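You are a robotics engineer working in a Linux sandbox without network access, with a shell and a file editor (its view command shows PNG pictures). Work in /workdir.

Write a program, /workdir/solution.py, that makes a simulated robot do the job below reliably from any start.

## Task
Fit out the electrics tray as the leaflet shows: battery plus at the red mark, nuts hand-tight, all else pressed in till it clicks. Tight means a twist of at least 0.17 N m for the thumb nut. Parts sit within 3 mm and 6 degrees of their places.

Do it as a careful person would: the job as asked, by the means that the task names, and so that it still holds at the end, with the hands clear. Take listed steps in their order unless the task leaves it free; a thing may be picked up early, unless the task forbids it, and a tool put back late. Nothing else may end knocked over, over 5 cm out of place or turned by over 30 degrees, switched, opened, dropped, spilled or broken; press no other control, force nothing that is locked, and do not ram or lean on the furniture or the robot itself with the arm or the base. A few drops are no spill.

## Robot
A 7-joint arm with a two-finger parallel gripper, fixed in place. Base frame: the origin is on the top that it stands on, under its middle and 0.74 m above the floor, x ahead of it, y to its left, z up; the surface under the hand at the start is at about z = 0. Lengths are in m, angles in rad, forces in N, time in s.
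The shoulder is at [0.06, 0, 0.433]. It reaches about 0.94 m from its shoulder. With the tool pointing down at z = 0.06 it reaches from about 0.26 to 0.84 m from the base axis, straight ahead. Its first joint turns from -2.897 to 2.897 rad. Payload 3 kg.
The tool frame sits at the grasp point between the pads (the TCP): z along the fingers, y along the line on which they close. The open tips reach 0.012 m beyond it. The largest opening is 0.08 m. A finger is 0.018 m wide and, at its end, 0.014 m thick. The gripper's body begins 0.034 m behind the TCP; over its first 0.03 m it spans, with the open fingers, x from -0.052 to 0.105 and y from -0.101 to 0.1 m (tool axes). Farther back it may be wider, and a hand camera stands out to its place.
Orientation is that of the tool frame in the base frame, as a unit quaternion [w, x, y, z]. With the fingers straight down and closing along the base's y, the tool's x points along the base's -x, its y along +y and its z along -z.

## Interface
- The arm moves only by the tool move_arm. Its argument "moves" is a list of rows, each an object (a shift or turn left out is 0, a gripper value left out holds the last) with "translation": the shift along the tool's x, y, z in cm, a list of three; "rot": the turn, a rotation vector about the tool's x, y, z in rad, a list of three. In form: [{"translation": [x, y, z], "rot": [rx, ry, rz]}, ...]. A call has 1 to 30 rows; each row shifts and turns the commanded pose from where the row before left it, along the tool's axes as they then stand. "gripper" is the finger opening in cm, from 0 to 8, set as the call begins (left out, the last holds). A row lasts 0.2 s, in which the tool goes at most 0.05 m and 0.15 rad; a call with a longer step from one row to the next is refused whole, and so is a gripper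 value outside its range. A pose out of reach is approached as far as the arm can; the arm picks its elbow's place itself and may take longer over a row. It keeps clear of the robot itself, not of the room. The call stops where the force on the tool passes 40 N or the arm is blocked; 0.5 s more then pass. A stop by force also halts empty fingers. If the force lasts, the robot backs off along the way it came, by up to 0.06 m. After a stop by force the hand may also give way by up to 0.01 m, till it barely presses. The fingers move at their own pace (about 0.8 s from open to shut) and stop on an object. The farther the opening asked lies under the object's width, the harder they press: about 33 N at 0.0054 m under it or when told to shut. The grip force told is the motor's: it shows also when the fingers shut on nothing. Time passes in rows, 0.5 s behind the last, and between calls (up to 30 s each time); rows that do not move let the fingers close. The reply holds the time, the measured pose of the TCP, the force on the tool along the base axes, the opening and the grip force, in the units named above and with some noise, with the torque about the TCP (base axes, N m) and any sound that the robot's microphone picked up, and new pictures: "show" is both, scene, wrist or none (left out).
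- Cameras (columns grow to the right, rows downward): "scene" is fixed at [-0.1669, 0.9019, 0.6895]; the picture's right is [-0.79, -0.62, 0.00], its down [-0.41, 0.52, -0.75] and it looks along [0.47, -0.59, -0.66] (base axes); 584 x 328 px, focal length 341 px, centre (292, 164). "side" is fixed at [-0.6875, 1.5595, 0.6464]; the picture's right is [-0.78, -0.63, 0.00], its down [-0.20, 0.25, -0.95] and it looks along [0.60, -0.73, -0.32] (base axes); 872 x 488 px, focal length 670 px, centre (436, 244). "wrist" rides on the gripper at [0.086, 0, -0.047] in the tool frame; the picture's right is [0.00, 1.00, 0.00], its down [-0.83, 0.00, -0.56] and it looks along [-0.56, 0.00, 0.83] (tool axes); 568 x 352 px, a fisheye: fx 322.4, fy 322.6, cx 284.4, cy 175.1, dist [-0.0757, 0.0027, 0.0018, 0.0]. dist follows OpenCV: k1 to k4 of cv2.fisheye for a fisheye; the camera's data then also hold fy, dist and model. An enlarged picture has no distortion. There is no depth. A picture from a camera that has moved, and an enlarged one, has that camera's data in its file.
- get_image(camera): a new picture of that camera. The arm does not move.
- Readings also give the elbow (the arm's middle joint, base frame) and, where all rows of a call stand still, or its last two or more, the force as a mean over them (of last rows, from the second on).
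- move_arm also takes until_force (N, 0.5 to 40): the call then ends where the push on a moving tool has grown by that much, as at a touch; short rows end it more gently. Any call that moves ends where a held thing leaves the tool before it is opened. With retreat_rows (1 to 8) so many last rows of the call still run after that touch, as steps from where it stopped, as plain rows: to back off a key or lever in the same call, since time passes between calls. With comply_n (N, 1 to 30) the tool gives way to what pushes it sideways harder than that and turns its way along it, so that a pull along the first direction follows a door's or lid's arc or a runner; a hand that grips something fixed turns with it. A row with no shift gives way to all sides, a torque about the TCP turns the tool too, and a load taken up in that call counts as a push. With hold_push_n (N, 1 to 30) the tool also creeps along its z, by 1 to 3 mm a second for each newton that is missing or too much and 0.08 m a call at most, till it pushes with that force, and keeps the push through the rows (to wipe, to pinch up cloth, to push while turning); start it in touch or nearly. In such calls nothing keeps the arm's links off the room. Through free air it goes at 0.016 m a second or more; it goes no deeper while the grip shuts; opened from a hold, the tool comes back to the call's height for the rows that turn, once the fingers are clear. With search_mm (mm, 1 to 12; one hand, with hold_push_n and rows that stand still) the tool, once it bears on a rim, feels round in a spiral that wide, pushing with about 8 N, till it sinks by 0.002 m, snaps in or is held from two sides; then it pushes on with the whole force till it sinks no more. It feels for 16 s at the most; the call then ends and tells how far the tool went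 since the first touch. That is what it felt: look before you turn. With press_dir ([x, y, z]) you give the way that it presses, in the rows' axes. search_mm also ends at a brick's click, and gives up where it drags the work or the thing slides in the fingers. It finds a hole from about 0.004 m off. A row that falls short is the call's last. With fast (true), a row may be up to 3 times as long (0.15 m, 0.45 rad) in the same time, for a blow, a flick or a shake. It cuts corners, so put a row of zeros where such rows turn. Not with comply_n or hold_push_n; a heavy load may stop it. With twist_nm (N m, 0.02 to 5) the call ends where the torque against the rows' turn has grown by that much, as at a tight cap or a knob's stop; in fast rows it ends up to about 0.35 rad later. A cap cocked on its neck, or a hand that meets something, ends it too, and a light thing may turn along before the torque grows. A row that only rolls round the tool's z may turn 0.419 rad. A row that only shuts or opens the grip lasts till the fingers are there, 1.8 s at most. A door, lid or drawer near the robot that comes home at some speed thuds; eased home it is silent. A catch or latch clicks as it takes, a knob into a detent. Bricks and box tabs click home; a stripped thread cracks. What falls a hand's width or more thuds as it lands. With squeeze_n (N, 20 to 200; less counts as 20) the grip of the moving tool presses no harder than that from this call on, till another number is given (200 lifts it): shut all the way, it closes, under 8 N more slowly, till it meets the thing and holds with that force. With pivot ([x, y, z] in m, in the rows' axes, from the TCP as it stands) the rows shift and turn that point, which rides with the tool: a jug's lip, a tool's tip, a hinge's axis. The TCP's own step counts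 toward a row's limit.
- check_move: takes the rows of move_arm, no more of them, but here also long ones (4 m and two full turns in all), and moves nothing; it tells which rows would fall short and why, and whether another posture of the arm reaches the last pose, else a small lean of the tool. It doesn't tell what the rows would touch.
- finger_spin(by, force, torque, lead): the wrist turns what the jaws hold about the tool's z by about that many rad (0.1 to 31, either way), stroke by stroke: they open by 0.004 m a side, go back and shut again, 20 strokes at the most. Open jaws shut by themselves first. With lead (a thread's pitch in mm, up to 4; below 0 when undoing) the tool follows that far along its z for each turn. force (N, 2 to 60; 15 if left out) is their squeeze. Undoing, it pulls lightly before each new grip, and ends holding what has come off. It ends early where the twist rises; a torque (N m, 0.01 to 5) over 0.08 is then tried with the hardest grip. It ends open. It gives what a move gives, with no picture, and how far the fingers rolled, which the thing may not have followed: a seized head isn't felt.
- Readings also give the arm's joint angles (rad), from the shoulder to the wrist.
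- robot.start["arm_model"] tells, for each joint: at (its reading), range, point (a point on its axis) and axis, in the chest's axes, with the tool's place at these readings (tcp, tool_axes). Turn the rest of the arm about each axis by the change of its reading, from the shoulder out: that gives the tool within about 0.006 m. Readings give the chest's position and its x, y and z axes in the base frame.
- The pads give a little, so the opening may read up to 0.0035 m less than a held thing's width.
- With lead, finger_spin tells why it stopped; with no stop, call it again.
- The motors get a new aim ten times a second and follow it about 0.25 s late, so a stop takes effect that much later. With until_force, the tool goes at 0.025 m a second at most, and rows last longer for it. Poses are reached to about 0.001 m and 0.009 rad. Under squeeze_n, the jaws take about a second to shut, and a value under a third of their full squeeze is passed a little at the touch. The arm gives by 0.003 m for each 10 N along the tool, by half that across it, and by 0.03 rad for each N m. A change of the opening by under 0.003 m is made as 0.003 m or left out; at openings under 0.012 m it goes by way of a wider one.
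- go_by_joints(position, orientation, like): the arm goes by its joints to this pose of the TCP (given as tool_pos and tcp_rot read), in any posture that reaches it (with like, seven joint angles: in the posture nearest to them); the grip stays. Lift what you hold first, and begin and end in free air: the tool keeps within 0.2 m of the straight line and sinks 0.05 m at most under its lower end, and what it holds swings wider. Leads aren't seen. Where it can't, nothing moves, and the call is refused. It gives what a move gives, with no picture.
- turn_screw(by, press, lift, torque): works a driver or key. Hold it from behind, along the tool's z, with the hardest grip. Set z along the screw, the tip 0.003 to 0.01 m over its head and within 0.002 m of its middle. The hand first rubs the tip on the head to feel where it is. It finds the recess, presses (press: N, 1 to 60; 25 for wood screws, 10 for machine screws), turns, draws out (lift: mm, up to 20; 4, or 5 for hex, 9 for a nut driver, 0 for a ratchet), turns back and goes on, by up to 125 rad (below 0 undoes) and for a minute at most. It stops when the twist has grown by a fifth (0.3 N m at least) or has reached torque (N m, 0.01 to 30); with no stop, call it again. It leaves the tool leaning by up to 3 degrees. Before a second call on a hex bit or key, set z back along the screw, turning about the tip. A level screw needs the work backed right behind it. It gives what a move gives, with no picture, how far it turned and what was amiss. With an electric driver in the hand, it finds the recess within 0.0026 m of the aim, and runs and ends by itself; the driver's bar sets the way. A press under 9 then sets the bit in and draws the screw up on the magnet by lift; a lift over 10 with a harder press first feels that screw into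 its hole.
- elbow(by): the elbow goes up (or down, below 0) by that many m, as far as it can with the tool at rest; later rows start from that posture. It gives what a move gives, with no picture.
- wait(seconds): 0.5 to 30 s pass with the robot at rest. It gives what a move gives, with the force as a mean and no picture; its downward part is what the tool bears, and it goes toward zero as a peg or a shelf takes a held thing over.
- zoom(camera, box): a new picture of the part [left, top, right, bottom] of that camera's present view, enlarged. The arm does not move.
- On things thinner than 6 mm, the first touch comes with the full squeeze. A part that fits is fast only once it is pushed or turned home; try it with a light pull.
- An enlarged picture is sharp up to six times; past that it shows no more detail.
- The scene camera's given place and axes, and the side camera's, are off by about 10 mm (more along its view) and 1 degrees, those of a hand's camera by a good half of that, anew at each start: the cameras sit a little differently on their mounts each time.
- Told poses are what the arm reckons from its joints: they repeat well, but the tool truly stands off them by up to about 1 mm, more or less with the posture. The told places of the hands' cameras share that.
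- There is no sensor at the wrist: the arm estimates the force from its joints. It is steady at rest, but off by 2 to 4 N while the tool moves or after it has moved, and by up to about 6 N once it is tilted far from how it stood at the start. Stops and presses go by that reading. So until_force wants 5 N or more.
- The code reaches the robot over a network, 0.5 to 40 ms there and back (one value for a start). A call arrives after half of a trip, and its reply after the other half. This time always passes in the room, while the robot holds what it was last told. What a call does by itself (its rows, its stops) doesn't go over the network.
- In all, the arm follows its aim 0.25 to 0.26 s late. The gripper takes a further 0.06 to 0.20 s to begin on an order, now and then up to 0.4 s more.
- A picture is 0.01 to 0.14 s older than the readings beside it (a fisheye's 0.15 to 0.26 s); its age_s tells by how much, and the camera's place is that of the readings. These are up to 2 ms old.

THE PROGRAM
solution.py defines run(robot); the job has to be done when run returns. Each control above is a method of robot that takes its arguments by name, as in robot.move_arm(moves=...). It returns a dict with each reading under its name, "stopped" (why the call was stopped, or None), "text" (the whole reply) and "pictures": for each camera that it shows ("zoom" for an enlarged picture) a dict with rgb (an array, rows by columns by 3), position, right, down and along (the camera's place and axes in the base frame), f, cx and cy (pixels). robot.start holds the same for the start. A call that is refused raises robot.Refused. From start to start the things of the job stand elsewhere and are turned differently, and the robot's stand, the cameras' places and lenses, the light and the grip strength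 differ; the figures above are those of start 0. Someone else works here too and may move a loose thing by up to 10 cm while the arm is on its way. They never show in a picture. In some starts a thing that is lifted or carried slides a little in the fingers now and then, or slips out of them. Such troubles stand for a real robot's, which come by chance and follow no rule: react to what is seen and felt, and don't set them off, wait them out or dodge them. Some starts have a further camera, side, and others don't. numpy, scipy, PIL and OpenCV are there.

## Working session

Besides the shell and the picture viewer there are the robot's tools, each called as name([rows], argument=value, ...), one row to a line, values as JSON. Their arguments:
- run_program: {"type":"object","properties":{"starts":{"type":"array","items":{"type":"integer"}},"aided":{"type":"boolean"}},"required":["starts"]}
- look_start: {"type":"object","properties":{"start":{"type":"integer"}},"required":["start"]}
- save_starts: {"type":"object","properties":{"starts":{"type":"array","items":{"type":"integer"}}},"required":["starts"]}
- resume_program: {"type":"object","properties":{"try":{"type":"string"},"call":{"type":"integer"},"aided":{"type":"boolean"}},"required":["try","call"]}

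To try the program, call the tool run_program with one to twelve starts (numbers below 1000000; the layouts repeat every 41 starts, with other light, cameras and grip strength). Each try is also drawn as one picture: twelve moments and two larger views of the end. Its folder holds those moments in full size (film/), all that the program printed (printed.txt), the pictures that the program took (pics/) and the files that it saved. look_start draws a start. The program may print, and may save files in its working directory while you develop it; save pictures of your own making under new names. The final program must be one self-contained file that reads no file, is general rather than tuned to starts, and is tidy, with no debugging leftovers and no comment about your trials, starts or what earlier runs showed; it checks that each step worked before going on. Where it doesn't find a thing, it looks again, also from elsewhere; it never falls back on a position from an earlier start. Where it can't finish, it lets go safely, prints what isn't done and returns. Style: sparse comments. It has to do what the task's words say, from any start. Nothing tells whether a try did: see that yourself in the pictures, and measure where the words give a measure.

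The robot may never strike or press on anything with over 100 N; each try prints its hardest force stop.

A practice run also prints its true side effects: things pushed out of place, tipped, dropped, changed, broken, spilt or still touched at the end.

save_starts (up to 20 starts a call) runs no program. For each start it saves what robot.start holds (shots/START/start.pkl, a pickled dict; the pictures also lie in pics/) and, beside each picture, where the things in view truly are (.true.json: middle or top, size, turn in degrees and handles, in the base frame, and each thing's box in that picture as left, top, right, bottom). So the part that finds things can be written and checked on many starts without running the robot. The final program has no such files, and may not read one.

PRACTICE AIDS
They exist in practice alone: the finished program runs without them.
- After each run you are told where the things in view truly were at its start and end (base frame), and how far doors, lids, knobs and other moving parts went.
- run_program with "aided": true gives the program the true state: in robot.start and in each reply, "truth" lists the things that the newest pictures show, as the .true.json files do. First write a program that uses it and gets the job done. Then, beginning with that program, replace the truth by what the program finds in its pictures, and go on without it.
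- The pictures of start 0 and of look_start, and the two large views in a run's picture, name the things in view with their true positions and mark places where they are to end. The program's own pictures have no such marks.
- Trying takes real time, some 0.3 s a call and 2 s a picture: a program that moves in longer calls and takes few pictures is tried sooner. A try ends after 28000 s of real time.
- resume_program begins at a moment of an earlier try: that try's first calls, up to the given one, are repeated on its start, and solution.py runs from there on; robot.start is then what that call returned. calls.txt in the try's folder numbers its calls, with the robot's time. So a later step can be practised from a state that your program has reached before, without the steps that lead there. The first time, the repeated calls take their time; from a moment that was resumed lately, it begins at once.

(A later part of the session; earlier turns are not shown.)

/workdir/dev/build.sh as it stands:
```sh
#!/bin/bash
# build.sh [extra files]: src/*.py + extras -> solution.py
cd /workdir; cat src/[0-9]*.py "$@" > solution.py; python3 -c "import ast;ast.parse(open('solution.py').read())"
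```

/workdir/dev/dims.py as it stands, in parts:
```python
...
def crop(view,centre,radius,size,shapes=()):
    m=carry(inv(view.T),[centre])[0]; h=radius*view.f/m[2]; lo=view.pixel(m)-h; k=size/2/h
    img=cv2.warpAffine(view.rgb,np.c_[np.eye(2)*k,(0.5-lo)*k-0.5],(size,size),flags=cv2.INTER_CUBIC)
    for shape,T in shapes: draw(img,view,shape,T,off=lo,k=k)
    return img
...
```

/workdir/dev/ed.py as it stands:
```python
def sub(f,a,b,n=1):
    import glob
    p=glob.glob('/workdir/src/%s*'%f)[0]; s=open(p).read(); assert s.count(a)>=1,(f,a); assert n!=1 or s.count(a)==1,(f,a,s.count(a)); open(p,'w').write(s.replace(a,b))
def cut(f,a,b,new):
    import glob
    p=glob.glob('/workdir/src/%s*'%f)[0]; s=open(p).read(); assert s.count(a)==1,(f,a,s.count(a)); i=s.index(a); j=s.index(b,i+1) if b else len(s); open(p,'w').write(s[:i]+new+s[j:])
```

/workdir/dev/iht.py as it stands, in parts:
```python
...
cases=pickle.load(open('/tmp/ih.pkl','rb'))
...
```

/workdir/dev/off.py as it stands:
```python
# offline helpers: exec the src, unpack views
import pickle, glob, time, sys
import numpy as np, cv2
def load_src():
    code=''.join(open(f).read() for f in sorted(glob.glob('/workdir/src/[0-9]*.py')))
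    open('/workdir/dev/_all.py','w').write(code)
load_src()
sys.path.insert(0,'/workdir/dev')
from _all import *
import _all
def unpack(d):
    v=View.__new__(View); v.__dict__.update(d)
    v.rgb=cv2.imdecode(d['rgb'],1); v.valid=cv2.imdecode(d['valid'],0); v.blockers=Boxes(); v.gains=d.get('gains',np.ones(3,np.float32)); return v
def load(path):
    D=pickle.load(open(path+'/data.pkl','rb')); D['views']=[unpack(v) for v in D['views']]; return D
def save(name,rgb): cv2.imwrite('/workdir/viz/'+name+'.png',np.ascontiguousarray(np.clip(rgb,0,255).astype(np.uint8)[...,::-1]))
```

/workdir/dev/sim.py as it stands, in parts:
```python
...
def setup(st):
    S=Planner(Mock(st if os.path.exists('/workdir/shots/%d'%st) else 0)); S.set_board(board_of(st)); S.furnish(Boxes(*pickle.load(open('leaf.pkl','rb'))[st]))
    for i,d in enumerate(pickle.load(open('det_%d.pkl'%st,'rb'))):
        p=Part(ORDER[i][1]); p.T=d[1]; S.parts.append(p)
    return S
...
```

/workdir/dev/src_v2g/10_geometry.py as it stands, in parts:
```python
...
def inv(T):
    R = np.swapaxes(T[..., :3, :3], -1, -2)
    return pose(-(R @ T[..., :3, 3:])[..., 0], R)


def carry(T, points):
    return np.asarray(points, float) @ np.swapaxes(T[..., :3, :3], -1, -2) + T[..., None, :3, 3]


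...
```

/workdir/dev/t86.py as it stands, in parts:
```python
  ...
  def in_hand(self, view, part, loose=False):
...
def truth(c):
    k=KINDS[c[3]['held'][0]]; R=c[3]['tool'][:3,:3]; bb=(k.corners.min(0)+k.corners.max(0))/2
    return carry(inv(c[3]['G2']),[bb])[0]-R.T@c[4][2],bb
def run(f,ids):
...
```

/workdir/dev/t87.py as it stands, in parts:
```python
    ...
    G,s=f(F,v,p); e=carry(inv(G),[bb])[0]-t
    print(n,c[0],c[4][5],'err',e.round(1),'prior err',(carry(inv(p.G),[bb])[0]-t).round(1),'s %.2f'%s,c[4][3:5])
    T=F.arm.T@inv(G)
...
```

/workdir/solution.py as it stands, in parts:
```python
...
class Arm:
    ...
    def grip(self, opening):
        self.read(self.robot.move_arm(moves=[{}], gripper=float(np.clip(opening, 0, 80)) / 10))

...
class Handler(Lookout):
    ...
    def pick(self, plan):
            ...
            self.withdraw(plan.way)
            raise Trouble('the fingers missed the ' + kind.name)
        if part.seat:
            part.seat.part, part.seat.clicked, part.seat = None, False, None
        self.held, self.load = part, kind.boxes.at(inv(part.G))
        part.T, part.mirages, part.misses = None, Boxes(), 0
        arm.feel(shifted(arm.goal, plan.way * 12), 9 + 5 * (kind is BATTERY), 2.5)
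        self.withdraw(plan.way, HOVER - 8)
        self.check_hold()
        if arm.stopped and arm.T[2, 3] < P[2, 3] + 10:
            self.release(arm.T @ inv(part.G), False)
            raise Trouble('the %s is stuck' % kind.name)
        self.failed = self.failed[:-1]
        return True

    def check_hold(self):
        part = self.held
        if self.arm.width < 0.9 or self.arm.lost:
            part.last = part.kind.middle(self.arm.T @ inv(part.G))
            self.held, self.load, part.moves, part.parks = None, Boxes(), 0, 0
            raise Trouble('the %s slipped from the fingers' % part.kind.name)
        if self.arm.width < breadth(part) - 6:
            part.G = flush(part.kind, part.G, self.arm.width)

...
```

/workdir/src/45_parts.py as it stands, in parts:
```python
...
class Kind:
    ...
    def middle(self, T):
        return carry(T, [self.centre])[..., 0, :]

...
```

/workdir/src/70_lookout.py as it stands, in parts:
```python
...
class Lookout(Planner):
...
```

```bash
cd /workdir/dev; cat > e.py <<'E'
from ed import *
sub('80','''        if self.arm.width < 0.9 or self.arm.lost:
''','''        if self.arm.lost:
            self.arm.grip(0)
        if self.arm.width < 0.9:
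''')
sub('80','''                self.check_hold()
            except Trouble:
                pass
''','''                self.check_hold()
            except Trouble as trouble:
                print('Setback:', trouble)
''')
E
python3 e.py; cat > seg.py <<'E'
LIMIT=5400
def HOOK(S,log): pass
E
cat spy.py | head -150; cd ..; dev/build.sh dev/seg.py dev/spy.py; python3 -m pyflakes solution.py 2>/dev/null | head
```

```text
import pickle, time, traceback, sys as _sys
_run = run
def run(robot):
    LOG=open('log.txt','w'); S={'t':0,'n':0,'truth':[],'depth':0,'F':None,'views':[],'t0':time.time(),'cpu':time.process_time()}
    np.set_printoptions(precision=1,suppress=True,linewidth=200)
    def log(*a):
        LOG.write('%4d %4.0f %s%s\n'%(S['n'],S['t'],' '*S['depth'],' '.join(str(x) for x in a))); LOG.flush()
    known=('t:','tool_pos','tcp_rot','ft_force','wrist_torque','grip_width','finger_force','joint angles','elbow','chest position','chest axes','joints allow','mean force','stops so far')
    class R:
        Refused=robot.Refused; start=robot.start
        def __getattr__(s,k):
            f=getattr(robot,k)
            def g(**kw):
                try: r=f(**kw)
                except robot.Refused as e: log('!refused',k,str(e)[:150],*([np.round(S['F'].arm.q,2).tolist(),np.round(kw['like'],2).tolist()] if 'like' in kw else [])); raise
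                S['n']+=1
                S['t']=r.get('t',S['t'])
                if r.get('truth'): S['truth']=r['truth']
                if k in('move_arm','go_by_joints','finger_spin'):
                    ex=[l[:130] for l in r['text'].split('\n') if l and not l.startswith(known)]
                    F=S['F']
                    if ex and F: log('.',k[:4],(F.arm.base@np.r_[np.array(r['tool_pos'])*1000,1])[:3],'F',np.array(r['ft_force']),'w%.1f'%(r['grip_width']*1000),[e.replace('the force on the tool changed by as much as was asked','UF').split('; the')[0] for e in ex])
                return r
            return g
    SHORT={'scooter battery':'battery','hold-down bar':'bar','five amp fuse':'5 A fuse','ten amp fuse':'10 A fuse','fifteen amp fuse':'15 A fuse','twenty amp fuse':'20 A fuse','thirty amp fuse':'30 A fuse','thumb nut':'thumb nut','terminal cap':'cap','square relay':'relay','ignition unit':'ignition unit','finned regulator':'regulator','round flasher':'flasher','fuse cover':'fuse cover'}
    def mid(kind,T): return carry(T,[(kind.corners.min(0)+kind.corners.max(0))/2])[0]
    def tru(kind,T):
        F=S['F']; ts=[t for t in S['truth'] if SHORT.get(t['name'])==kind.name.replace('red ','').replace('black ','')]
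        if not ts or T is None: return ''
        B=getattr(F,'true_base',None)
        if B is None:
            b=inv(F.nominal); a=np.round(np.arctan2(b[1,0],b[0,0])/(PI/4))*PI/4
            c=min([(285,280),(235,380),(470,68),(285,380),(285,180),(400,-4),(380,-235),(380,-285),(435,103)],key=lambda c:norm(b[:2,3]-c))
            B=F.true_base=inv(pose((*c,0),rot(2,a)))
        m=mid(kind,T); cs=[carry(B,[np.array(t['centre'])*1000])[0] for t in ts]; i=int(np.argmin(norm(np.array(cs)-m)))
        return 'ERR%s tilt %d/%d'%(m-cs[i],np.degrees(angle_between(T[:3,2],UP)),ts[i]['tilt'])
    def show(x):
        if isinstance(x,Part): return '<%s %s>'%(x.kind.name,None if x.T is None else mid(x.kind,x.T))
        if isinstance(x,Seat): return '[%s %d]'%(x.kind.name,x.T[0,3])
        if isinstance(x,Find): return 'Find(%s z%s %.2f %s) %s'%(mid(x.kind,x.T),x.T[:3,2].round(2).tolist(),x.share,'R' if x.resting else 'free',tru(x.kind,x.T))
        if isinstance(x,Plan):
            if x.cost==np.inf and not hasattr(x,'end'): return 'Plan(none)'
            d=x.__dict__; return 'Plan(%.1f %s)'%(x.cost,' '.join([d['part'].kind.name if 'part' in d else '','P='+show(d['P']) if 'P' in d else '','push%s'%d['push'] if d.get('push') is not None else 'drag->'+show(d['path'][-1]) if d.get('path') is not None else ('%s%d^%.0f'%(type(d['goal']).__name__,d['goal'].T[0,3],d['end'][2,3]-d['goal'].T[2,3]) if d.get('goal') else 'floor'),'w%.0f'%d['width'] if 'width' in d else '','' if d.get('flush',True) else 'SKEW']))
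        if isinstance(x,np.ndarray) and x.shape==(4,4): return '%s/y%d,t%d'%(x[:3,3],np.degrees(np.arctan2(x[1,1],x[0,1]))-90,np.degrees(np.arccos(np.clip(-x[2,2],-1,1)))*np.sign(x[2,0]+1e-9))
        if isinstance(x,(float,np.floating)): return '%.2f'%x
        if isinstance(x,(tuple,)): return '('+','.join(show(y) for y in x)+')'
        if isinstance(x,(list,View,Boxes)): return '_'
        return str(x)
    def wrap(cls,name,before=True):
        f=getattr(cls,name)
        def g(self,*a,**k):
            args=' '.join(show(x) for x in a); t0=time.process_time()
            if before: log(name,args)
            S['depth']+=1
            try: r=f(self,*a,**k)
            except Exception as e: S['depth']-=1; log('!'+name,type(e).__name__,e); raise
            S['depth']-=1; dt=time.process_time()-t0
            if not before or r is not None: log(('=' if before else name+' '+args+' ='),show(r),'(%.0fs cpu)'%dt if dt>3 and not before else '')
            return r
        setattr(cls,name,g)
    for n in 'pick insert park set_down press screw push slide inspect hunt finish recover release review pry'.split(): wrap(Fitter,n)
    for n in 'next_step descend drive locate ending free_spot helper_for make_way clearing'.split(): wrap(Fitter,n,False)
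    wrap(Fitter,'play',False)
    def world(F): return [(p.kind.name,p.T,bool(p.seat),p.sure) for p in F.parts]
    _look=Fitter.look; _hand=Fitter.in_hand; _sighted=Fitter.sighted; _seek=Fitter.seek; _zoom=Fitter.zoom
    def zoom(self,boxes):
        v=_zoom(self,boxes); v.id=len(S['views']); S['views'].append([v,None]); S['views'][-1][1]=dict(n=S['n'],world=world(self),tool=self.arm.T,truth=S['truth'],q=self.arm.q)
        if v.id>14:
            old=S['views'][v.id-14]; old[0]=pack(old[0])
        return v
    def pack(v):
        if isinstance(v,dict): return v
        d=dict(v.__dict__); d['rgb']=cv2.imencode('.jpg',v.rgb,[1,95,cv2.IMWRITE_JPEG_SAMPLING_FACTOR,cv2.IMWRITE_JPEG_SAMPLING_FACTOR_444])[1]; d['valid']=cv2.imencode('.png',v.valid)[1]; d['blockers']=(v.blockers.T,v.blockers.h); return d
    def look(self,*a,**k):
        v=_look(self,*a,**k); d=self.arm.base@inv(self.nominal); m=v.middle
        S['views'][v.id][1].update(tool=self.arm.T,held=self.held and (self.held.kind.name,self.held.G))
        log('view',v.id,v.rgb.shape[:2],'drift',carry(d,[m])[0]-m,'tool',show(self.arm.T)); return v
    _print=print; seen=set()
    def print2(*a):
        t=' '.join(map(str,a))
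        if t not in seen and (len(seen)<6 or 'Setback' not in t): _print(t)
        seen.add(t)
    globals()['print']=print2
    def in_hand(self,view,part,loose=False):
        G=part.G; G2,share=_hand(self,view,part,loose); k=part.kind; D=inv(G2)@G
        S['views'][view.id][1]['G2']=G2
        log('in_hand %.2f'%share,'shift',k.middle(inv(G2))-k.middle(inv(G)),'turn',np.degrees(spin_of(D[:3,:3])),'w%.1f'%self.arm.width,tru(k,self.arm.T@inv(G2))); return G2,share
    def sighted(self,part,views=None,lifts=(0,)):
        T=part.T; S['last']=None; r=_sighted(self,part,views,lifts); f=S['last']
        if f: S['views'][-1][1]['find']=(part.kind.name,f.T)
        log('sighted',part.kind.name if views else '',r,show(f),'HIDDEN' if f and f.hidden else '','moved %.1f'%difference(part.kind,f.T,T) if f else ''); return r
    _refine=refine; _search=search
    def refine2(*a,**k):
        S['last']=_refine(*a,**k); return S['last']
    def search2(*a,**k):
        S['note']=_search(*a,**k); return S['note']
    globals().update(refine=refine2,search=search2)
    def seek(self,part,views,region,least=0.42):
        t0=time.process_time(); S['note']=None; _seek(self,part,views,region,least); log('seek',part.kind.name,show(S['note']).split('ERR')[0],'%.0fs'%(time.process_time()-t0))
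    Fitter.look=look; Fitter.in_hand=in_hand; Fitter.sighted=sighted; Fitter.seek=seek; Fitter.zoom=zoom
    _init=Fitter.__init__
    def init(self,r): _init(self,r); S['F']=self
    Fitter.__init__=init
    _adv=Fitter.advance
    def advance(self,seat):
        if seat is not S.get('seat'): log('######',show(seat),'rss',__import__('resource').getrusage(0).ru_maxrss//1024); S['seat']=seat
        st={k:v for k,v in self.__dict__.items() if k in('mount','correction','gains','nominal','lens')}
        st.update(leaflet=(self.leaflet.T,self.leaflet.h),world=world(self),n=S['n'],base=self.arm.base,start={k:robot.start[k] for k in('arm_model','chest position') if k in robot.start},held=self.held and (self.parts.index(self.held),self.held.G),seats=[self.parts.index(s.part) if s.part else None for s in sum(self.steps,[])],q=self.arm.q,moves=[p.moves for p in self.parts])
        S.setdefault('states',[]).append(st)
        if time.time()-S['t0']>globals().get('LIMIT',4000): raise KeyboardInterrupt
        return _adv(self,seat)
    Fitter.advance=advance
    if 'STATE' in globals():
        st=STATE; S['n']=st['call']
        R.start={**st['start'],**robot.start,'pictures':{'wrist':st['lens']}}
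        def prepare(F):
            for k in('mount','correction','gains','nominal'): setattr(F,k,st[k])
            F.arm.base=F.nominal; F.furnish(Boxes(*st["leaflet"]) if "leaflet" in st else LEAFLET.at(pose((0,229,3)))); F.arm.base=st['base']
            for p,(name,T,seated,sure) in zip(F.parts,st['world']): p.T=T; p.sure=sure; p.last=None if T is None else p.kind.middle(T)
            for s,i in zip(sum(F.steps,[]),st['seats']):
                if i is not None: s.part=F.parts[i]; s.part.seat=s
            if st['held']: F.held=F.parts[st['held'][0]]; F.held.G=st['held'][1]; F.held.T=None; F.load=F.held.kind.boxes.at(inv(F.held.G))
            if 'EXPERIMENT' in globals():
                EXPERIMENT(F,log,S); raise KeyboardInterrupt
        Fitter.prepare=prepare
    if 'HOOK' in globals(): HOOK(S,log)
    try: _run(R())
    except KeyboardInterrupt: pass
    except BaseException: log(traceback.format_exc()); print(traceback.format_exc()[-600:])
    finally:
        print('robot %.0f s, real %.0f s, cpu %.0f s, calls %d, rss %d'%(S['t'],time.time()-S['t0'],time.process_time()-S['cpu'],S['n'],__import__('resource').getrusage(0).ru_maxrss/1024))
        pickle.dump(dict(views=[(pack(v),m) for v,m in S['views']],states=S.get('states',[])),open('spy.pkl','wb'))
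```

```bash
cd /workdir/dev; cat > t88.py <<'E'
from t86 import *
ids=[1909,1911,1915,1920,1922,1930,1938,1941,1959,1735,1614,1487,1646,1908,1853,1965,1272,690,694,417,207]
o=run(Lookout.in_hand,ids)
for r in o: print(int(r[0]),cases[int(r[0])][3]['held'][0],r[1:4].round(1),r[7].round(2))
E
OMP_NUM_THREADS=1 python3 t88.py; cat mock.py | head -30
```

```text
1909 30 A fuse [ 0.9 -0.1 -1.5] 1.41
1911 30 A fuse [ 2.8 -0.5 -0.6] 1.16
1915 20 A fuse [ 0.8  0.3 -0.2] 1.35
1920 20 A fuse [ 0.4 -0.2  0.1] 1.62
1922 20 A fuse [ 1.5  0.7 -0.3] 1.36
1930 20 A fuse [ 0.4 -0.7  0.1] 1.6
1938 20 A fuse [-0.9  1.3  1.3] 1.41
1941 15 A fuse [ 0.2  0.1 -0.4] 1.37
1959 5 A fuse [-0.4 -0.6  0.8] 1.27
1735 15 A fuse [-0.9  0.3  0.9] 1.44
1614 10 A fuse [ 0.5  1.1 -0.4] 1.62
1487 15 A fuse [ 1.3 -0.  -1.2] 1.6
1646 20 A fuse [-0.6 -0.   0.4] 1.49
1908 30 A fuse [-0.1  0.6  0.8] 1.56
1853 relay [ 0.8 -0.1  1. ] 1.34
1965 relay [-4.7  1.4 -3.7] 0.96
1272 regulator [-0.1 -1.   0.3] 1.29
690 relay [-0.   0.2  0.7] 1.39
694 regulator [-0.9  0.7  1.2] 1.24
417 relay [0.5 0.4 0.2] 1.43
207 relay [ 1.5 -0.5 -1.7] 1.24
# kinematic mock of the robot for planner tests
from off import *
POSES=dict(A=(285,280,-90),B=(235,380,-90),C=(470,68,-135),D=(285,380,-90),E=(285,180,-90),F=(400,-4,-135),G=(380,-235,180),H=(380,-285,180),I=(435,103,-135))
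LAY=dict(A=[0,8,11,14,18,28,39,20],B=[1,4,9,34],C=[2,7,10,13,15,22],I=[26],D=[3,5,23,24,31,33,37],E=[6,16,21,25,29,38,40],F=[12,19,30],G=[17,32],H=[36,27,35])
def board_of(s):
    k=[k for k in LAY if s%41 in LAY[k]][0]; x,y,a=POSES[k]; return pose((x,y,0),rot(2,np.radians(a)))
class Mock:
    class Refused(Exception): pass
    def __init__(s,start=0):
        s.start=pickle.load(open('/workdir/shots/%d/start.pkl'%start,'rb'))
        s.J=Joints(s.start); s.q=np.array(s.start['joint angles']); s.w=0.08; s.log=[]
    def reply(s):
        T=s.J.forward(s.q); x,y,z,w=Rotation.from_matrix(T[:3,:3]).as_quat()
        return {'tcp_rot':[w,x,y,z],'tool_pos':T[:3,3]/1000,'joint angles':s.q,'wrist_torque':[0,0,0],'grip_width':s.w,'ft_force':[0,0,0],'text':'','stopped':None}
    def go_by_joints(s,position,orientation,like):
        s.log.append(('j',round(float(abs(s.q-like).max()),1))); s.q=np.array(like); return s.reply()
    def wait(s,seconds): return s.reply()
    def move_arm(s,moves,gripper=None,**k):
        if gripper is not None: s.w=gripper/100
        T=s.J.forward(s.q)
        for m in moves:
            T=T@pose(np.array(m.get('translation',[0,0,0]))*10,spin(m.get('rot',[0,0,0])))
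            q=s.J.follow(s.q,T)
            if q is None or s.J.slack(q)<0: s.log.append(('short',)); r=s.reply(); r['text']='fell short'; return r
            s.q=q
        s.log.append(('l',)); return s.reply()
def station(start):
    S=Station(Mock(start)); S.set_board(board_of(start)); return S
```

```bash
cd /workdir/dev; cat > t89.py <<'E'
from t86 import *
ims=[]
for n in map(int,sys.argv[1:]):
    c=cases[n]; v,F,p=setup(c); t,bb=truth(c); p.G=c[3]['held'][1]
    G,s=Lookout.in_hand(F,v,p); e=carry(inv(G),[bb])[0]-t
    print(n,c[0],c[4],'err',e.round(1),'prior err',(carry(inv(p.G),[bb])[0]-t).round(1),'s %.2f'%s)
    for g in (G,c[3]['G2']):
        T=F.arm.T@inv(g)
        img=crop(v,p.kind.middle(F.arm.T@inv(G)),p.kind.radius*1.5,400,[(p.kind.shape,T)]); cv2.putText(img,str(n),(5,18),0,0.6,(255,255,0),2); ims.append(img)
ims+=[ims[0]*0]*(-len(ims)%2); save('a',np.vstack([np.hstack(ims[i:i+2]) for i in range(0,len(ims),2)]))
E
OMP_NUM_THREADS=1 python3 t89.py 1965
```

```text
1965 049_start144 (0.96, 29.0, array([-4.6, -3.4, -2.2]), 4, 26, True, 'set_down') err [-4.7  1.4 -3.7] prior err [ -4.6   1.5 -13.9] s 0.96
```

View /workdir/viz/a.png

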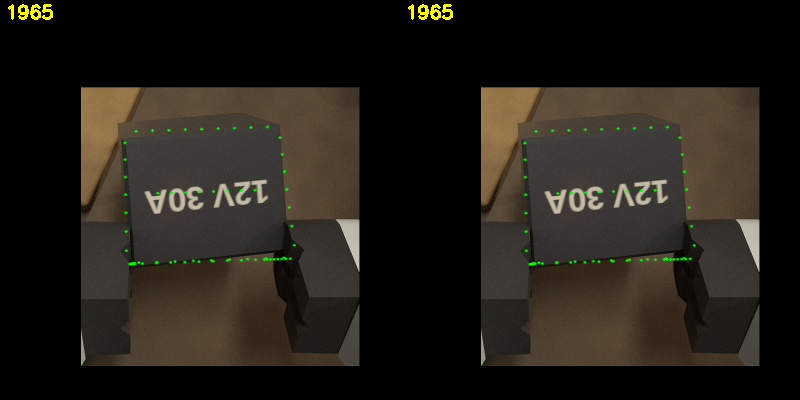

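run_program(starts=[151,152,153,154,156,157,158,160,178], aided=true)

```text
start 151: the program ran to its end; ended at 1932 s after 1204 calls; force stops 0; side effects: none; picture: runs/050_start151/film.png
truly, at the start (base frame, m): scooter battery middle [0.395, 0.545, 0.056], turned -90.0 degrees; hold-down bar middle [0.339, 0.635, 0.015], turned 4.0 degrees; five amp fuse middle [0.308, -0.019, 0.012], turned -90.0 degrees; ten amp fuse middle [0.275, 0.1, 0.018], turned -90.0 degrees; fifteen amp fuse middle [0.275, -0.055, 0.018], turned -90.0 degrees; ten amp fuse middle [0.311, -0.074, 0.012], turned -46.0 degrees; twenty amp fuse middle [0.234, 0.114, 0.012], turned -102.0 degrees; thirty amp fuse middle [0.478, 0.017, 0.003], turned 177.0 degrees; thumb nut middle [0.228, 0.596, 0.017], turned -24.0 degrees; thumb nut middle [0.297, 0.491, 0.017], turned 47.0 degrees; terminal cap middle [0.142, 0.584, 0.008], turned 143.0 degrees; terminal cap middle [0.454, 0.532, 0.008], turned 162.0 degrees; square relay middle [0.415, 0.252, 0.021], turned 79.0 degrees; square relay middle [0.335, 0.025, 0.028], turned -90.0 degrees; ignition unit middle [0.4, 0.075, 0.036], turned -90.0 degrees; finned regulator middle [0.382, -0.124, 0.021], turned -5.0 degrees
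truly, at the end (base frame, m): scooter battery middle [0.343, 0.324, 0.072], turned -90.0 degrees; hold-down bar middle [0.353, 0.324, 0.116], turned 90.0 degrees; five amp fuse middle [0.237, 0.388, 0.034], turned 90.0 degrees; ten amp fuse middle [0.237, 0.328, 0.034], turned -90.0 degrees; fifteen amp fuse middle [0.237, 0.348, 0.034], turned -91.0 degrees; ten amp fuse middle [0.237, 0.368, 0.034], turned 91.0 degrees; twenty amp fuse middle [0.237, 0.308, 0.034], turned 90.0 degrees; thirty amp fuse middle [0.237, 0.288, 0.034], turned -90.0 degrees; thumb nut middle [0.352, 0.255, 0.121], turned -24.0 degrees; thumb nut middle [0.352, 0.395, 0.121], turned -53.0 degrees; terminal cap middle [0.333, 0.364, 0.119], turned -100.0 degrees; terminal cap middle [0.333, 0.284, 0.119], turned -106.0 degrees; square relay middle [0.289, 0.38, 0.044], turned 90.0 degrees; square relay middle [0.289, 0.315, 0.044], turned 90.0 degrees; ignition unit middle [0.343, 0.185, 0.052], turned 90.0 degrees; finned regulator middle [0.245, 0.185, 0.044], turned -90.0 degrees
Setback: the fingers met something beside the 5 A fuse
The tray is fitted out.
robot 1932 s, real 2575 s, cpu 133 s, calls 1204, rss 1530

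start 152: the program ran to its end; ended at 1956 s after 1221 calls; force stops 0; side effects: none; picture: runs/050_start152/film.png
truly, at the start (base frame, m): scooter battery middle [0.395, 0.445, 0.056], turned -90.0 degrees; hold-down bar middle [0.325, 0.445, 0.022], turned -90.0 degrees; five amp fuse middle [0.275, -0.093, 0.018], turned -90.0 degrees; ten amp fuse middle [0.372, -0.089, 0.012], turned -87.0 degrees; fifteen amp fuse middle [0.307, -0.18, 0.012], turned -84.0 degrees; ten amp fuse middle [0.308, -0.036, 0.012], turned -14.0 degrees; twenty amp fuse middle [0.275, -0.031, 0.018], turned -90.0 degrees; thirty amp fuse middle [0.275, -0.124, 0.018], turned -90.0 degrees; thumb nut middle [0.227, 0.489, 0.017], turned 61.0 degrees; thumb nut middle [0.27, 0.405, 0.017], turned -90.0 degrees; terminal cap middle [0.172, 0.576, 0.008], turned 64.0 degrees; terminal cap middle [0.211, 0.368, 0.017], turned 20.0 degrees; square relay middle [0.473, 0.031, 0.012], turned 137.0 degrees; square relay middle [0.463, -0.116, 0.012], turned 0.0 degrees; ignition unit middle [0.4, -0.025, 0.036], turned -90.0 degrees; finned regulator middle [0.397, -0.173, 0.028], turned -120.0 degrees
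truly, at the end (base frame, m): scooter battery middle [0.343, 0.225, 0.072], turned -90.0 degrees; hold-down bar middle [0.351, 0.225, 0.116], turned 90.0 degrees; five amp fuse middle [0.237, 0.288, 0.034], turned 90.0 degrees; ten amp fuse middle [0.237, 0.228, 0.034], turned 88.0 degrees; fifteen amp fuse middle [0.237, 0.248, 0.034], turned -90.0 degrees; ten amp fuse middle [0.237, 0.268, 0.034], turned 90.0 degrees; twenty amp fuse middle [0.237, 0.208, 0.034], turned -91.0 degrees; thirty amp fuse middle [0.237, 0.188, 0.034], turned -90.0 degrees; thumb nut middle [0.352, 0.155, 0.121], turned 162.0 degrees; thumb nut middle [0.352, 0.295, 0.121], turned 83.0 degrees; terminal cap middle [0.334, 0.265, 0.119], turned 54.0 degrees; terminal cap middle [0.333, 0.185, 0.119], turned 108.0 degrees; square relay middle [0.289, 0.215, 0.044], turned 90.0 degrees; square relay middle [0.289, 0.28, 0.044], turned 90.0 degrees; ignition unit middle [0.343, 0.085, 0.052], turned 91.0 degrees; finned regulator middle [0.245, 0.085, 0.044], turned -90.0 degrees
Setback: the arm found no way to a place
Setback: the arm was stopped on its way
Setback: the 10 A fuse slipped from the fingers
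Setback: the 15 A fuse slipped from the fingers
Setback: the fingers missed the relay
Setback: the regulator slipped from the fingers
The tray is fitted out.
robot 1956 s, real 2622 s, cpu 135 s, calls 1217, rss 1525

start 153: the program ran to its end; ended at 1925 s after 1238 calls; force stops 0; side effects: none; picture: runs/050_start153/film.png
truly, at the start (base frame, m): scooter battery middle [0.665, 0.106, 0.056], turned -135.0 degrees; hold-down bar middle [0.615, 0.155, 0.022], turned -135.0 degrees; five amp fuse middle [0.286, -0.251, 0.012], turned -88.0 degrees; ten amp fuse middle [0.284, -0.143, 0.012], turned -108.0 degrees; fifteen amp fuse middle [0.156, -0.233, 0.018], turned -135.0 degrees; ten amp fuse middle [0.216, -0.311, 0.012], turned -9.0 degrees; thirty amp fuse middle [0.314, -0.274, 0.012], turned 121.0 degrees; thumb nut middle [0.608, 0.226, 0.017], turned -135.0 degrees; thumb nut middle [0.557, 0.185, 0.017], turned -85.0 degrees; terminal cap middle [0.475, 0.395, 0.008], turned -34.0 degrees; terminal cap middle [0.652, 0.245, 0.017], turned -172.0 degrees; square relay middle [0.545, -0.046, 0.021], turned 45.0 degrees; square relay middle [0.255, -0.219, 0.028], turned -135.0 degrees; ignition unit middle [0.473, -0.2, 0.012], turned 26.0 degrees; finned regulator middle [0.269, -0.297, 0.028], turned -135.0 degrees; round flasher middle [0.209, -0.265, 0.03], turned -135.0 degrees
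truly, at the end (base frame, m): scooter battery middle [0.473, -0.012, 0.072], turned -135.0 degrees; hold-down bar middle [0.479, -0.02, 0.116], turned -135.0 degrees; five amp fuse middle [0.442, 0.107, 0.034], turned 45.0 degrees; ten amp fuse middle [0.428, 0.092, 0.034], turned 46.0 degrees; fifteen amp fuse middle [0.414, 0.078, 0.034], turned 45.0 degrees; ten amp fuse middle [0.4, 0.064, 0.034], turned 45.0 degrees; twenty amp fuse middle [0.385, 0.05, 0.034], turned 46.0 degrees; thirty amp fuse middle [0.371, 0.036, 0.034], turned -136.0 degrees; thumb nut middle [0.429, -0.069, 0.121], turned -108.0 degrees; thumb nut middle [0.528, 0.03, 0.121], turned -116.0 degrees; terminal cap middle [0.494, 0.023, 0.119], turned -138.0 degrees; terminal cap middle [0.438, -0.034, 0.119], turned 132.0 degrees; square relay middle [0.473, 0.064, 0.044], turned 45.0 degrees; square relay middle [0.427, 0.018, 0.044], turned -136.0 degrees; ignition unit middle [0.373, -0.112, 0.052], turned 44.0 degrees; finned regulator middle [0.304, -0.042, 0.044], turned -135.0 degrees
Setback: the fingers met something beside the 10 A fuse
The tray is fitted out.
robot 1925 s, real 2601 s, cpu 132 s, calls 1236, rss 1528

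start 154: the program ran to its end; ended at 2213 s after 1433 calls; force stops 3, the hardest at 40 N; side effects: none; picture: runs/050_start154/film.png
truly, at the start (base frame, m): scooter battery middle [0.395, 0.645, 0.056], turned -90.0 degrees; hold-down bar middle [0.322, 0.674, 0.022], turned -96.0 degrees; five amp fuse middle [0.309, 0.214, 0.012], turned 50.0 degrees; ten amp fuse middle [0.383, 0.125, 0.012], turned 172.0 degrees; fifteen amp fuse middle [0.275, 0.045, 0.018], turned -90.0 degrees; ten amp fuse middle [0.334, 0.019, 0.012], turned -106.0 degrees; twenty amp fuse middle [0.475, 0.084, 0.003], turned 31.0 degrees; thirty amp fuse middle [0.374, 0.025, 0.012], turned -97.0 degrees; thumb nut middle [0.27, 0.69, 0.017], turned -90.0 degrees; thumb nut middle [0.27, 0.605, 0.017], turned -90.0 degrees; terminal cap middle [0.121, 0.669, 0.008], turned -92.0 degrees; terminal cap middle [0.204, 0.571, 0.017], turned 151.0 degrees; square relay middle [0.467, 0.257, 0.012], turned 8.0 degrees; square relay middle [0.335, 0.125, 0.028], turned -90.0 degrees; ignition unit middle [0.484, 0.331, 0.028], turned 180.0 degrees; finned regulator middle [0.4, 0.08, 0.028], turned -90.0 degrees
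truly, at the end (base frame, m): scooter battery middle [0.343, 0.426, 0.072], turned -90.0 degrees; hold-down bar middle [0.353, 0.425, 0.116], turned -91.0 degrees; five amp fuse middle [0.238, 0.488, 0.034], turned 90.0 degrees; ten amp fuse middle [0.238, 0.428, 0.034], turned -92.0 degrees; fifteen amp fuse middle [0.238, 0.448, 0.034], turned -91.0 degrees; ten amp fuse middle [0.238, 0.468, 0.034], turned 90.0 degrees; twenty amp fuse middle [0.238, 0.408, 0.034], turned -89.0 degrees; thirty amp fuse middle [0.238, 0.388, 0.034], turned -90.0 degrees; thumb nut middle [0.353, 0.355, 0.121], turned -175.0 degrees; thumb nut middle [0.353, 0.495, 0.121], turned -46.0 degrees; terminal cap middle [0.334, 0.466, 0.119], turned -86.0 degrees; terminal cap middle [0.334, 0.386, 0.119], turned 14.0 degrees; square relay middle [0.29, 0.48, 0.044], turned 90.0 degrees; square relay middle [0.29, 0.415, 0.044], turned -90.0 degrees; ignition unit middle [0.343, 0.285, 0.052], turned -89.0 degrees; finned regulator middle [0.245, 0.285, 0.044], turned -90.0 degrees
Setback: the arm was stopped on its way
Setback: the 10 A fuse slipped from the fingers
Setback: the 5 A fuse slipped from the fingers
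The tray is fitted out.
robot 2214 s, real 3020 s, cpu 148 s, calls 1431, rss 1530

start 156: the program ran to its end; ended at 3785 s after 2716 calls; force stops 1, the hardest at 40 N; side effects: none; picture: runs/050_start156/film.png
truly, at the start (base frame, m): scooter battery middle [0.395, 0.645, 0.056], turned -90.0 degrees; hold-down bar middle [0.218, 0.553, 0.015], turned 3.0 degrees; five amp fuse middle [0.21, 0.188, 0.012], turned 129.0 degrees; ten amp fuse middle [0.304, 0.079, 0.012], turned 13.0 degrees; fifteen amp fuse middle [0.314, 0.159, 0.012], turned 98.0 degrees; ten amp fuse middle [0.488, 0.063, 0.003], turned -9.0 degrees; twenty amp fuse middle [0.345, 0.155, 0.012], turned 9.0 degrees; thirty amp fuse middle [0.296, 0.212, 0.012], turned -80.0 degrees; thumb nut middle [0.229, 0.738, 0.017], turned 25.0 degrees; thumb nut middle [0.328, 0.617, 0.017], turned -116.0 degrees; terminal cap middle [0.276, 0.799, 0.008], turned -76.0 degrees; terminal cap middle [0.264, 0.613, 0.017], turned -121.0 degrees; square relay middle [0.441, 0.261, 0.03], turned 179.0 degrees; square relay middle [0.333, 0.005, 0.018], turned 31.0 degrees; ignition unit middle [0.461, 0.206, 0.027], turned -97.0 degrees; finned regulator middle [0.4, 0.08, 0.028], turned -90.0 degrees
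truly, at the end (base frame, m): scooter battery middle [0.345, 0.423, 0.072], turned -90.0 degrees; hold-down bar middle [0.355, 0.423, 0.116], turned 89.0 degrees; five amp fuse middle [0.24, 0.487, 0.034], turned 90.0 degrees; ten amp fuse middle [0.24, 0.467, 0.034], turned -90.0 degrees; fifteen amp fuse middle [0.239, 0.447, 0.034], turned 90.0 degrees; ten amp fuse middle [0.239, 0.427, 0.034], turned -91.0 degrees; twenty amp fuse middle [0.239, 0.407, 0.034], turned -90.0 degrees; thirty amp fuse middle [0.239, 0.387, 0.034], turned -91.0 degrees; thumb nut middle [0.355, 0.495, 0.142], turned -82.0 degrees; thumb nut middle [0.355, 0.493, 0.127], turned 36.0 degrees; terminal cap middle [0.276, 0.799, 0.008], turned -76.0 degrees; terminal cap middle [0.264, 0.614, 0.017], turned -121.0 degrees; square relay middle [0.292, 0.478, 0.044], turned -90.0 degrees; square relay middle [0.291, 0.413, 0.044], turned 90.0 degrees; ignition unit middle [0.343, 0.283, 0.052], turned -92.0 degrees; finned regulator middle [0.245, 0.284, 0.044], turned -91.0 degrees
Setback: the fingers met something beside the 10 A fuse
Setback: the arm was stopped on its way
Setback: the 10 A fuse slipped from the fingers
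Setback: the fingers met something beside the 5 A fuse
Setback: the fingers missed the 5 A fuse
Setback: the relay slipped from the fingers
robot 3785 s, real 5408 s, cpu 1116 s, calls 2716, rss 1549

start 157: the program ran to its end; ended at 1869 s after 1210 calls; force stops 1, the hardest at 40 N; side effects: none; picture: runs/050_start157/film.png
truly, at the start (base frame, m): scooter battery middle [0.345, 0.645, 0.056], turned -90.0 degrees; hold-down bar middle [0.275, 0.645, 0.022], turned -90.0 degrees; five amp fuse middle [0.236, 0.023, 0.012], turned -80.0 degrees; ten amp fuse middle [0.286, 0.157, 0.012], turned 84.0 degrees; fifteen amp fuse middle [0.292, 0.021, 0.012], turned -80.0 degrees; ten amp fuse middle [0.371, 0.154, 0.012], turned 163.0 degrees; twenty amp fuse middle [0.225, 0.169, 0.018], turned -90.0 degrees; thirty amp fuse middle [0.442, 0.005, 0.003], turned -164.0 degrees; thumb nut middle [0.22, 0.69, 0.017], turned -90.0 degrees; thumb nut middle [0.174, 0.561, 0.017], turned -98.0 degrees; terminal cap middle [0.223, 0.648, 0.017], turned 176.0 degrees; terminal cap middle [0.232, 0.75, 0.008], turned 120.0 degrees; square relay middle [0.425, 0.234, 0.012], turned 1.0 degrees; square relay middle [0.321, 0.114, 0.021], turned 31.0 degrees; ignition unit middle [0.366, 0.215, 0.036], turned -92.0 degrees; finned regulator middle [0.338, 0.032, 0.028], turned 102.0 degrees
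truly, at the end (base frame, m): scooter battery middle [0.293, 0.425, 0.072], turned -90.0 degrees; hold-down bar middle [0.301, 0.425, 0.116], turned 90.0 degrees; five amp fuse middle [0.187, 0.488, 0.034], turned 90.0 degrees; ten amp fuse middle [0.187, 0.428, 0.034], turned -91.0 degrees; fifteen amp fuse middle [0.187, 0.448, 0.034], turned 90.0 degrees; ten amp fuse middle [0.187, 0.468, 0.034], turned 90.0 degrees; twenty amp fuse middle [0.187, 0.408, 0.034], turned -90.0 degrees; thirty amp fuse middle [0.187, 0.388, 0.034], turned -90.0 degrees; thumb nut middle [0.302, 0.355, 0.121], turned 174.0 degrees; thumb nut middle [0.302, 0.495, 0.121], turned 96.0 degrees; terminal cap middle [0.283, 0.465, 0.119], turned 26.0 degrees; terminal cap middle [0.283, 0.385, 0.119], turned -146.0 degrees; square relay middle [0.239, 0.48, 0.044], turned -90.0 degrees; square relay middle [0.239, 0.415, 0.044], turned -90.0 degrees; ignition unit middle [0.293, 0.285, 0.052], turned -90.0 degrees; finned regulator middle [0.195, 0.285, 0.044], turned 90.0 degrees
Setback: the arm was stopped on its way
Setback: the 10 A fuse slipped from the fingers
Setback: the thumb nut slipped from the fingers
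The tray is fitted out.
robot 1869 s, real 2631 s, cpu 108 s, calls 1210, rss 1574

start 158: the program ran to its end; ended at 2095 s after 1338 calls; force stops 0; side effects: none; picture: runs/050_start158/film.png
truly, at the start (base frame, m): scooter battery middle [0.621, -0.387, 0.056], turned -166.0 degrees; hold-down bar middle [0.645, -0.325, 0.022], turned -180.0 degrees; five amp fuse middle [0.212, -0.296, 0.012], turned -171.0 degrees; ten amp fuse middle [0.371, -0.158, 0.003], turned -76.0 degrees; fifteen amp fuse middle [0.045, -0.275, 0.018], turned -180.0 degrees; ten amp fuse middle [0.215, -0.255, 0.012], turned 24.0 degrees; twenty amp fuse middle [0.091, -0.324, 0.012], turned -173.0 degrees; thirty amp fuse middle [0.108, -0.423, 0.012], turned -25.0 degrees; thumb nut middle [0.69, -0.27, 0.017], turned -180.0 degrees; thumb nut middle [0.583, -0.284, 0.017], turned -124.0 degrees; terminal cap middle [0.801, -0.22, 0.008], turned -15.0 degrees; terminal cap middle [0.791, -0.324, 0.008], turned 110.0 degrees; square relay middle [0.167, -0.462, 0.012], turned 76.0 degrees; square relay middle [0.112, -0.373, 0.021], turned -113.0 degrees; ignition unit middle [0.34, -0.477, 0.012], turned 64.0 degrees; finned regulator middle [-0.02, -0.386, 0.021], turned 2.0 degrees
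truly, at the end (base frame, m): scooter battery middle [0.426, -0.344, 0.072], turned 180.0 degrees; hold-down bar middle [0.425, -0.353, 0.116], turned 0.0 degrees; five amp fuse middle [0.488, -0.237, 0.034], turned 0.0 degrees; ten amp fuse middle [0.468, -0.237, 0.034], turned -1.0 degrees; fifteen amp fuse middle [0.448, -0.237, 0.034], turned 0.0 degrees; ten amp fuse middle [0.428, -0.237, 0.034], turned -179.0 degrees; twenty amp fuse middle [0.408, -0.237, 0.034], turned 179.0 degrees; thirty amp fuse middle [0.388, -0.237, 0.034], turned -2.0 degrees; thumb nut middle [0.355, -0.352, 0.121], turned -136.0 degrees; thumb nut middle [0.495, -0.352, 0.121], turned -177.0 degrees; terminal cap middle [0.466, -0.335, 0.119], turned -46.0 degrees; terminal cap middle [0.386, -0.334, 0.119], turned -90.0 degrees; square relay middle [0.415, -0.289, 0.044], turned 180.0 degrees; square relay middle [0.48, -0.289, 0.044], turned 180.0 degrees; ignition unit middle [0.285, -0.343, 0.052], turned -179.0 degrees; finned regulator middle [0.285, -0.245, 0.044], turned 0.0 degrees
Setback: the arm was stopped on its way
Setback: the 10 A fuse slipped from the fingers
Setback: a place is out of reach
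The tray is fitted out.
robot 2095 s, real 2900 s, cpu 153 s, calls 1335, rss 1533

start 160: the program ran to its end; ended at 1567 s after 1290 calls; force stops 0; side effects: none; picture: runs/050_start160/film.png
truly, at the start (base frame, m): scooter battery middle [0.395, 0.645, 0.056], turned -90.0 degrees; hold-down bar middle [0.325, 0.645, 0.022], turned -90.0 degrees; five amp fuse middle [0.199, 0.211, 0.012], turned -11.0 degrees; ten amp fuse middle [0.418, 0.126, 0.012], turned -75.0 degrees; fifteen amp fuse middle [0.416, 0.146, 0.012], turned -80.0 degrees; ten amp fuse middle [0.409, 0.089, 0.02], turned 136.0 degrees; twenty amp fuse middle [0.373, 0.098, 0.012], turned 142.0 degrees; thirty amp fuse middle [0.307, 0.144, 0.012], turned 10.0 degrees; thumb nut middle [0.27, 0.69, 0.017], turned -90.0 degrees; thumb nut middle [0.28, 0.619, 0.017], turned -157.0 degrees; terminal cap middle [0.143, 0.718, 0.008], turned -72.0 degrees; terminal cap middle [0.181, 0.627, 0.017], turned -67.0 degrees; square relay middle [0.371, 0.196, 0.021], turned -13.0 degrees; square relay middle [0.295, 0.079, 0.029], turned 46.0 degrees; ignition unit middle [0.474, 0.406, 0.012], turned -177.0 degrees; finned regulator middle [0.369, 0.141, 0.028], turned -90.0 degrees
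truly, at the end (base frame, m): scooter battery middle [0.394, 0.641, 0.056], turned -91.0 degrees; hold-down bar middle [0.324, 0.642, 0.022], turned -91.0 degrees; five amp fuse middle [0.234, 0.487, 0.034], turned 89.0 degrees; ten amp fuse middle [0.233, 0.427, 0.034], turned 89.0 degrees; fifteen amp fuse middle [0.233, 0.447, 0.034], turned 90.0 degrees; ten amp fuse middle [0.402, 0.087, 0.023], turned 133.0 degrees; twenty amp fuse middle [0.233, 0.407, 0.034], turned 89.0 degrees; thirty amp fuse middle [0.232, 0.387, 0.034], turned -90.0 degrees; thumb nut middle [0.269, 0.688, 0.017], turned -91.0 degrees; thumb nut middle [0.278, 0.617, 0.017], turned -158.0 degrees; terminal cap middle [0.143, 0.718, 0.008], turned -72.0 degrees; terminal cap middle [0.179, 0.626, 0.017], turned -68.0 degrees; square relay middle [0.363, 0.196, 0.021], turned -11.0 degrees; square relay middle [0.286, 0.077, 0.028], turned 44.0 degrees; ignition unit middle [0.474, 0.406, 0.012], turned -177.0 degrees; finned regulator middle [0.364, 0.118, 0.029], turned -79.0 degrees
Setback: the fingers met something beside the 10 A fuse
Setback: the 10 A fuse slipped from the fingers
Setback: the arm was stopped on its way
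Setback: the fingers missed the 5 A fuse
Stopped: a step could not be finished
Not done: 10 A fuse, fuse cover, relay, relay, flasher, regulator, ignition unit, battery, bar, thumb nut, thumb nut, red cap, black cap, the nuts are not tight
robot 1567 s, real 2134 s, cpu 251 s, calls 1290, rss 333

start 178: the program ran to its end; ended at 2094 s after 1299 calls; force stops 0; side effects: none; picture: runs/050_start178/film.png
truly, at the start (base frame, m): scooter battery middle [0.395, 0.545, 0.056], turned -90.0 degrees; hold-down bar middle [0.323, 0.579, 0.022], turned -91.0 degrees; five amp fuse middle [0.304, -0.111, 0.003], turned -53.0 degrees; ten amp fuse middle [0.463, 0.037, 0.003], turned 4.0 degrees; fifteen amp fuse middle [0.351, -0.075, 0.012], turned -130.0 degrees; ten amp fuse middle [0.275, 0.038, 0.018], turned -90.0 degrees; twenty amp fuse middle [0.36, 0.057, 0.012], turned -97.0 degrees; thirty amp fuse middle [0.271, -0.072, 0.012], turned -18.0 degrees; thumb nut middle [0.254, 0.634, 0.017], turned 59.0 degrees; thumb nut middle [0.296, 0.453, 0.017], turned 157.0 degrees; terminal cap middle [0.035, 0.552, 0.008], turned 35.0 degrees; terminal cap middle [0.455, 0.586, 0.008], turned -32.0 degrees; square relay middle [0.335, 0.09, 0.028], turned -90.0 degrees; square relay middle [0.335, 0.025, 0.028], turned -90.0 degrees; ignition unit middle [0.4, 0.075, 0.036], turned -90.0 degrees; finned regulator middle [0.427, -0.115, 0.021], turned -85.0 degrees
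truly, at the end (base frame, m): scooter battery middle [0.343, 0.325, 0.072], turned -90.0 degrees; hold-down bar middle [0.352, 0.325, 0.116], turned -90.0 degrees; five amp fuse middle [0.238, 0.388, 0.034], turned 90.0 degrees; ten amp fuse middle [0.238, 0.368, 0.034], turned 91.0 degrees; fifteen amp fuse middle [0.238, 0.348, 0.034], turned 89.0 degrees; ten amp fuse middle [0.238, 0.328, 0.034], turned -89.0 degrees; twenty amp fuse middle [0.238, 0.308, 0.034], turned 90.0 degrees; thirty amp fuse middle [0.238, 0.288, 0.034], turned -90.0 degrees; thumb nut middle [0.353, 0.255, 0.121], turned 51.0 degrees; thumb nut middle [0.353, 0.395, 0.121], turned 115.0 degrees; terminal cap middle [0.334, 0.365, 0.119], turned 167.0 degrees; terminal cap middle [0.334, 0.285, 0.119], turned 146.0 degrees; square relay middle [0.289, 0.38, 0.044], turned 90.0 degrees; square relay middle [0.29, 0.315, 0.044], turned -90.0 degrees; ignition unit middle [0.344, 0.185, 0.052], turned 90.0 degrees; finned regulator middle [0.246, 0.185, 0.044], turned 90.0 degrees
Setback: the 15 A fuse slipped from the fingers
The tray is fitted out.
robot 2094 s, real 2932 s, cpu 145 s, calls 1296, rss 1542
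```

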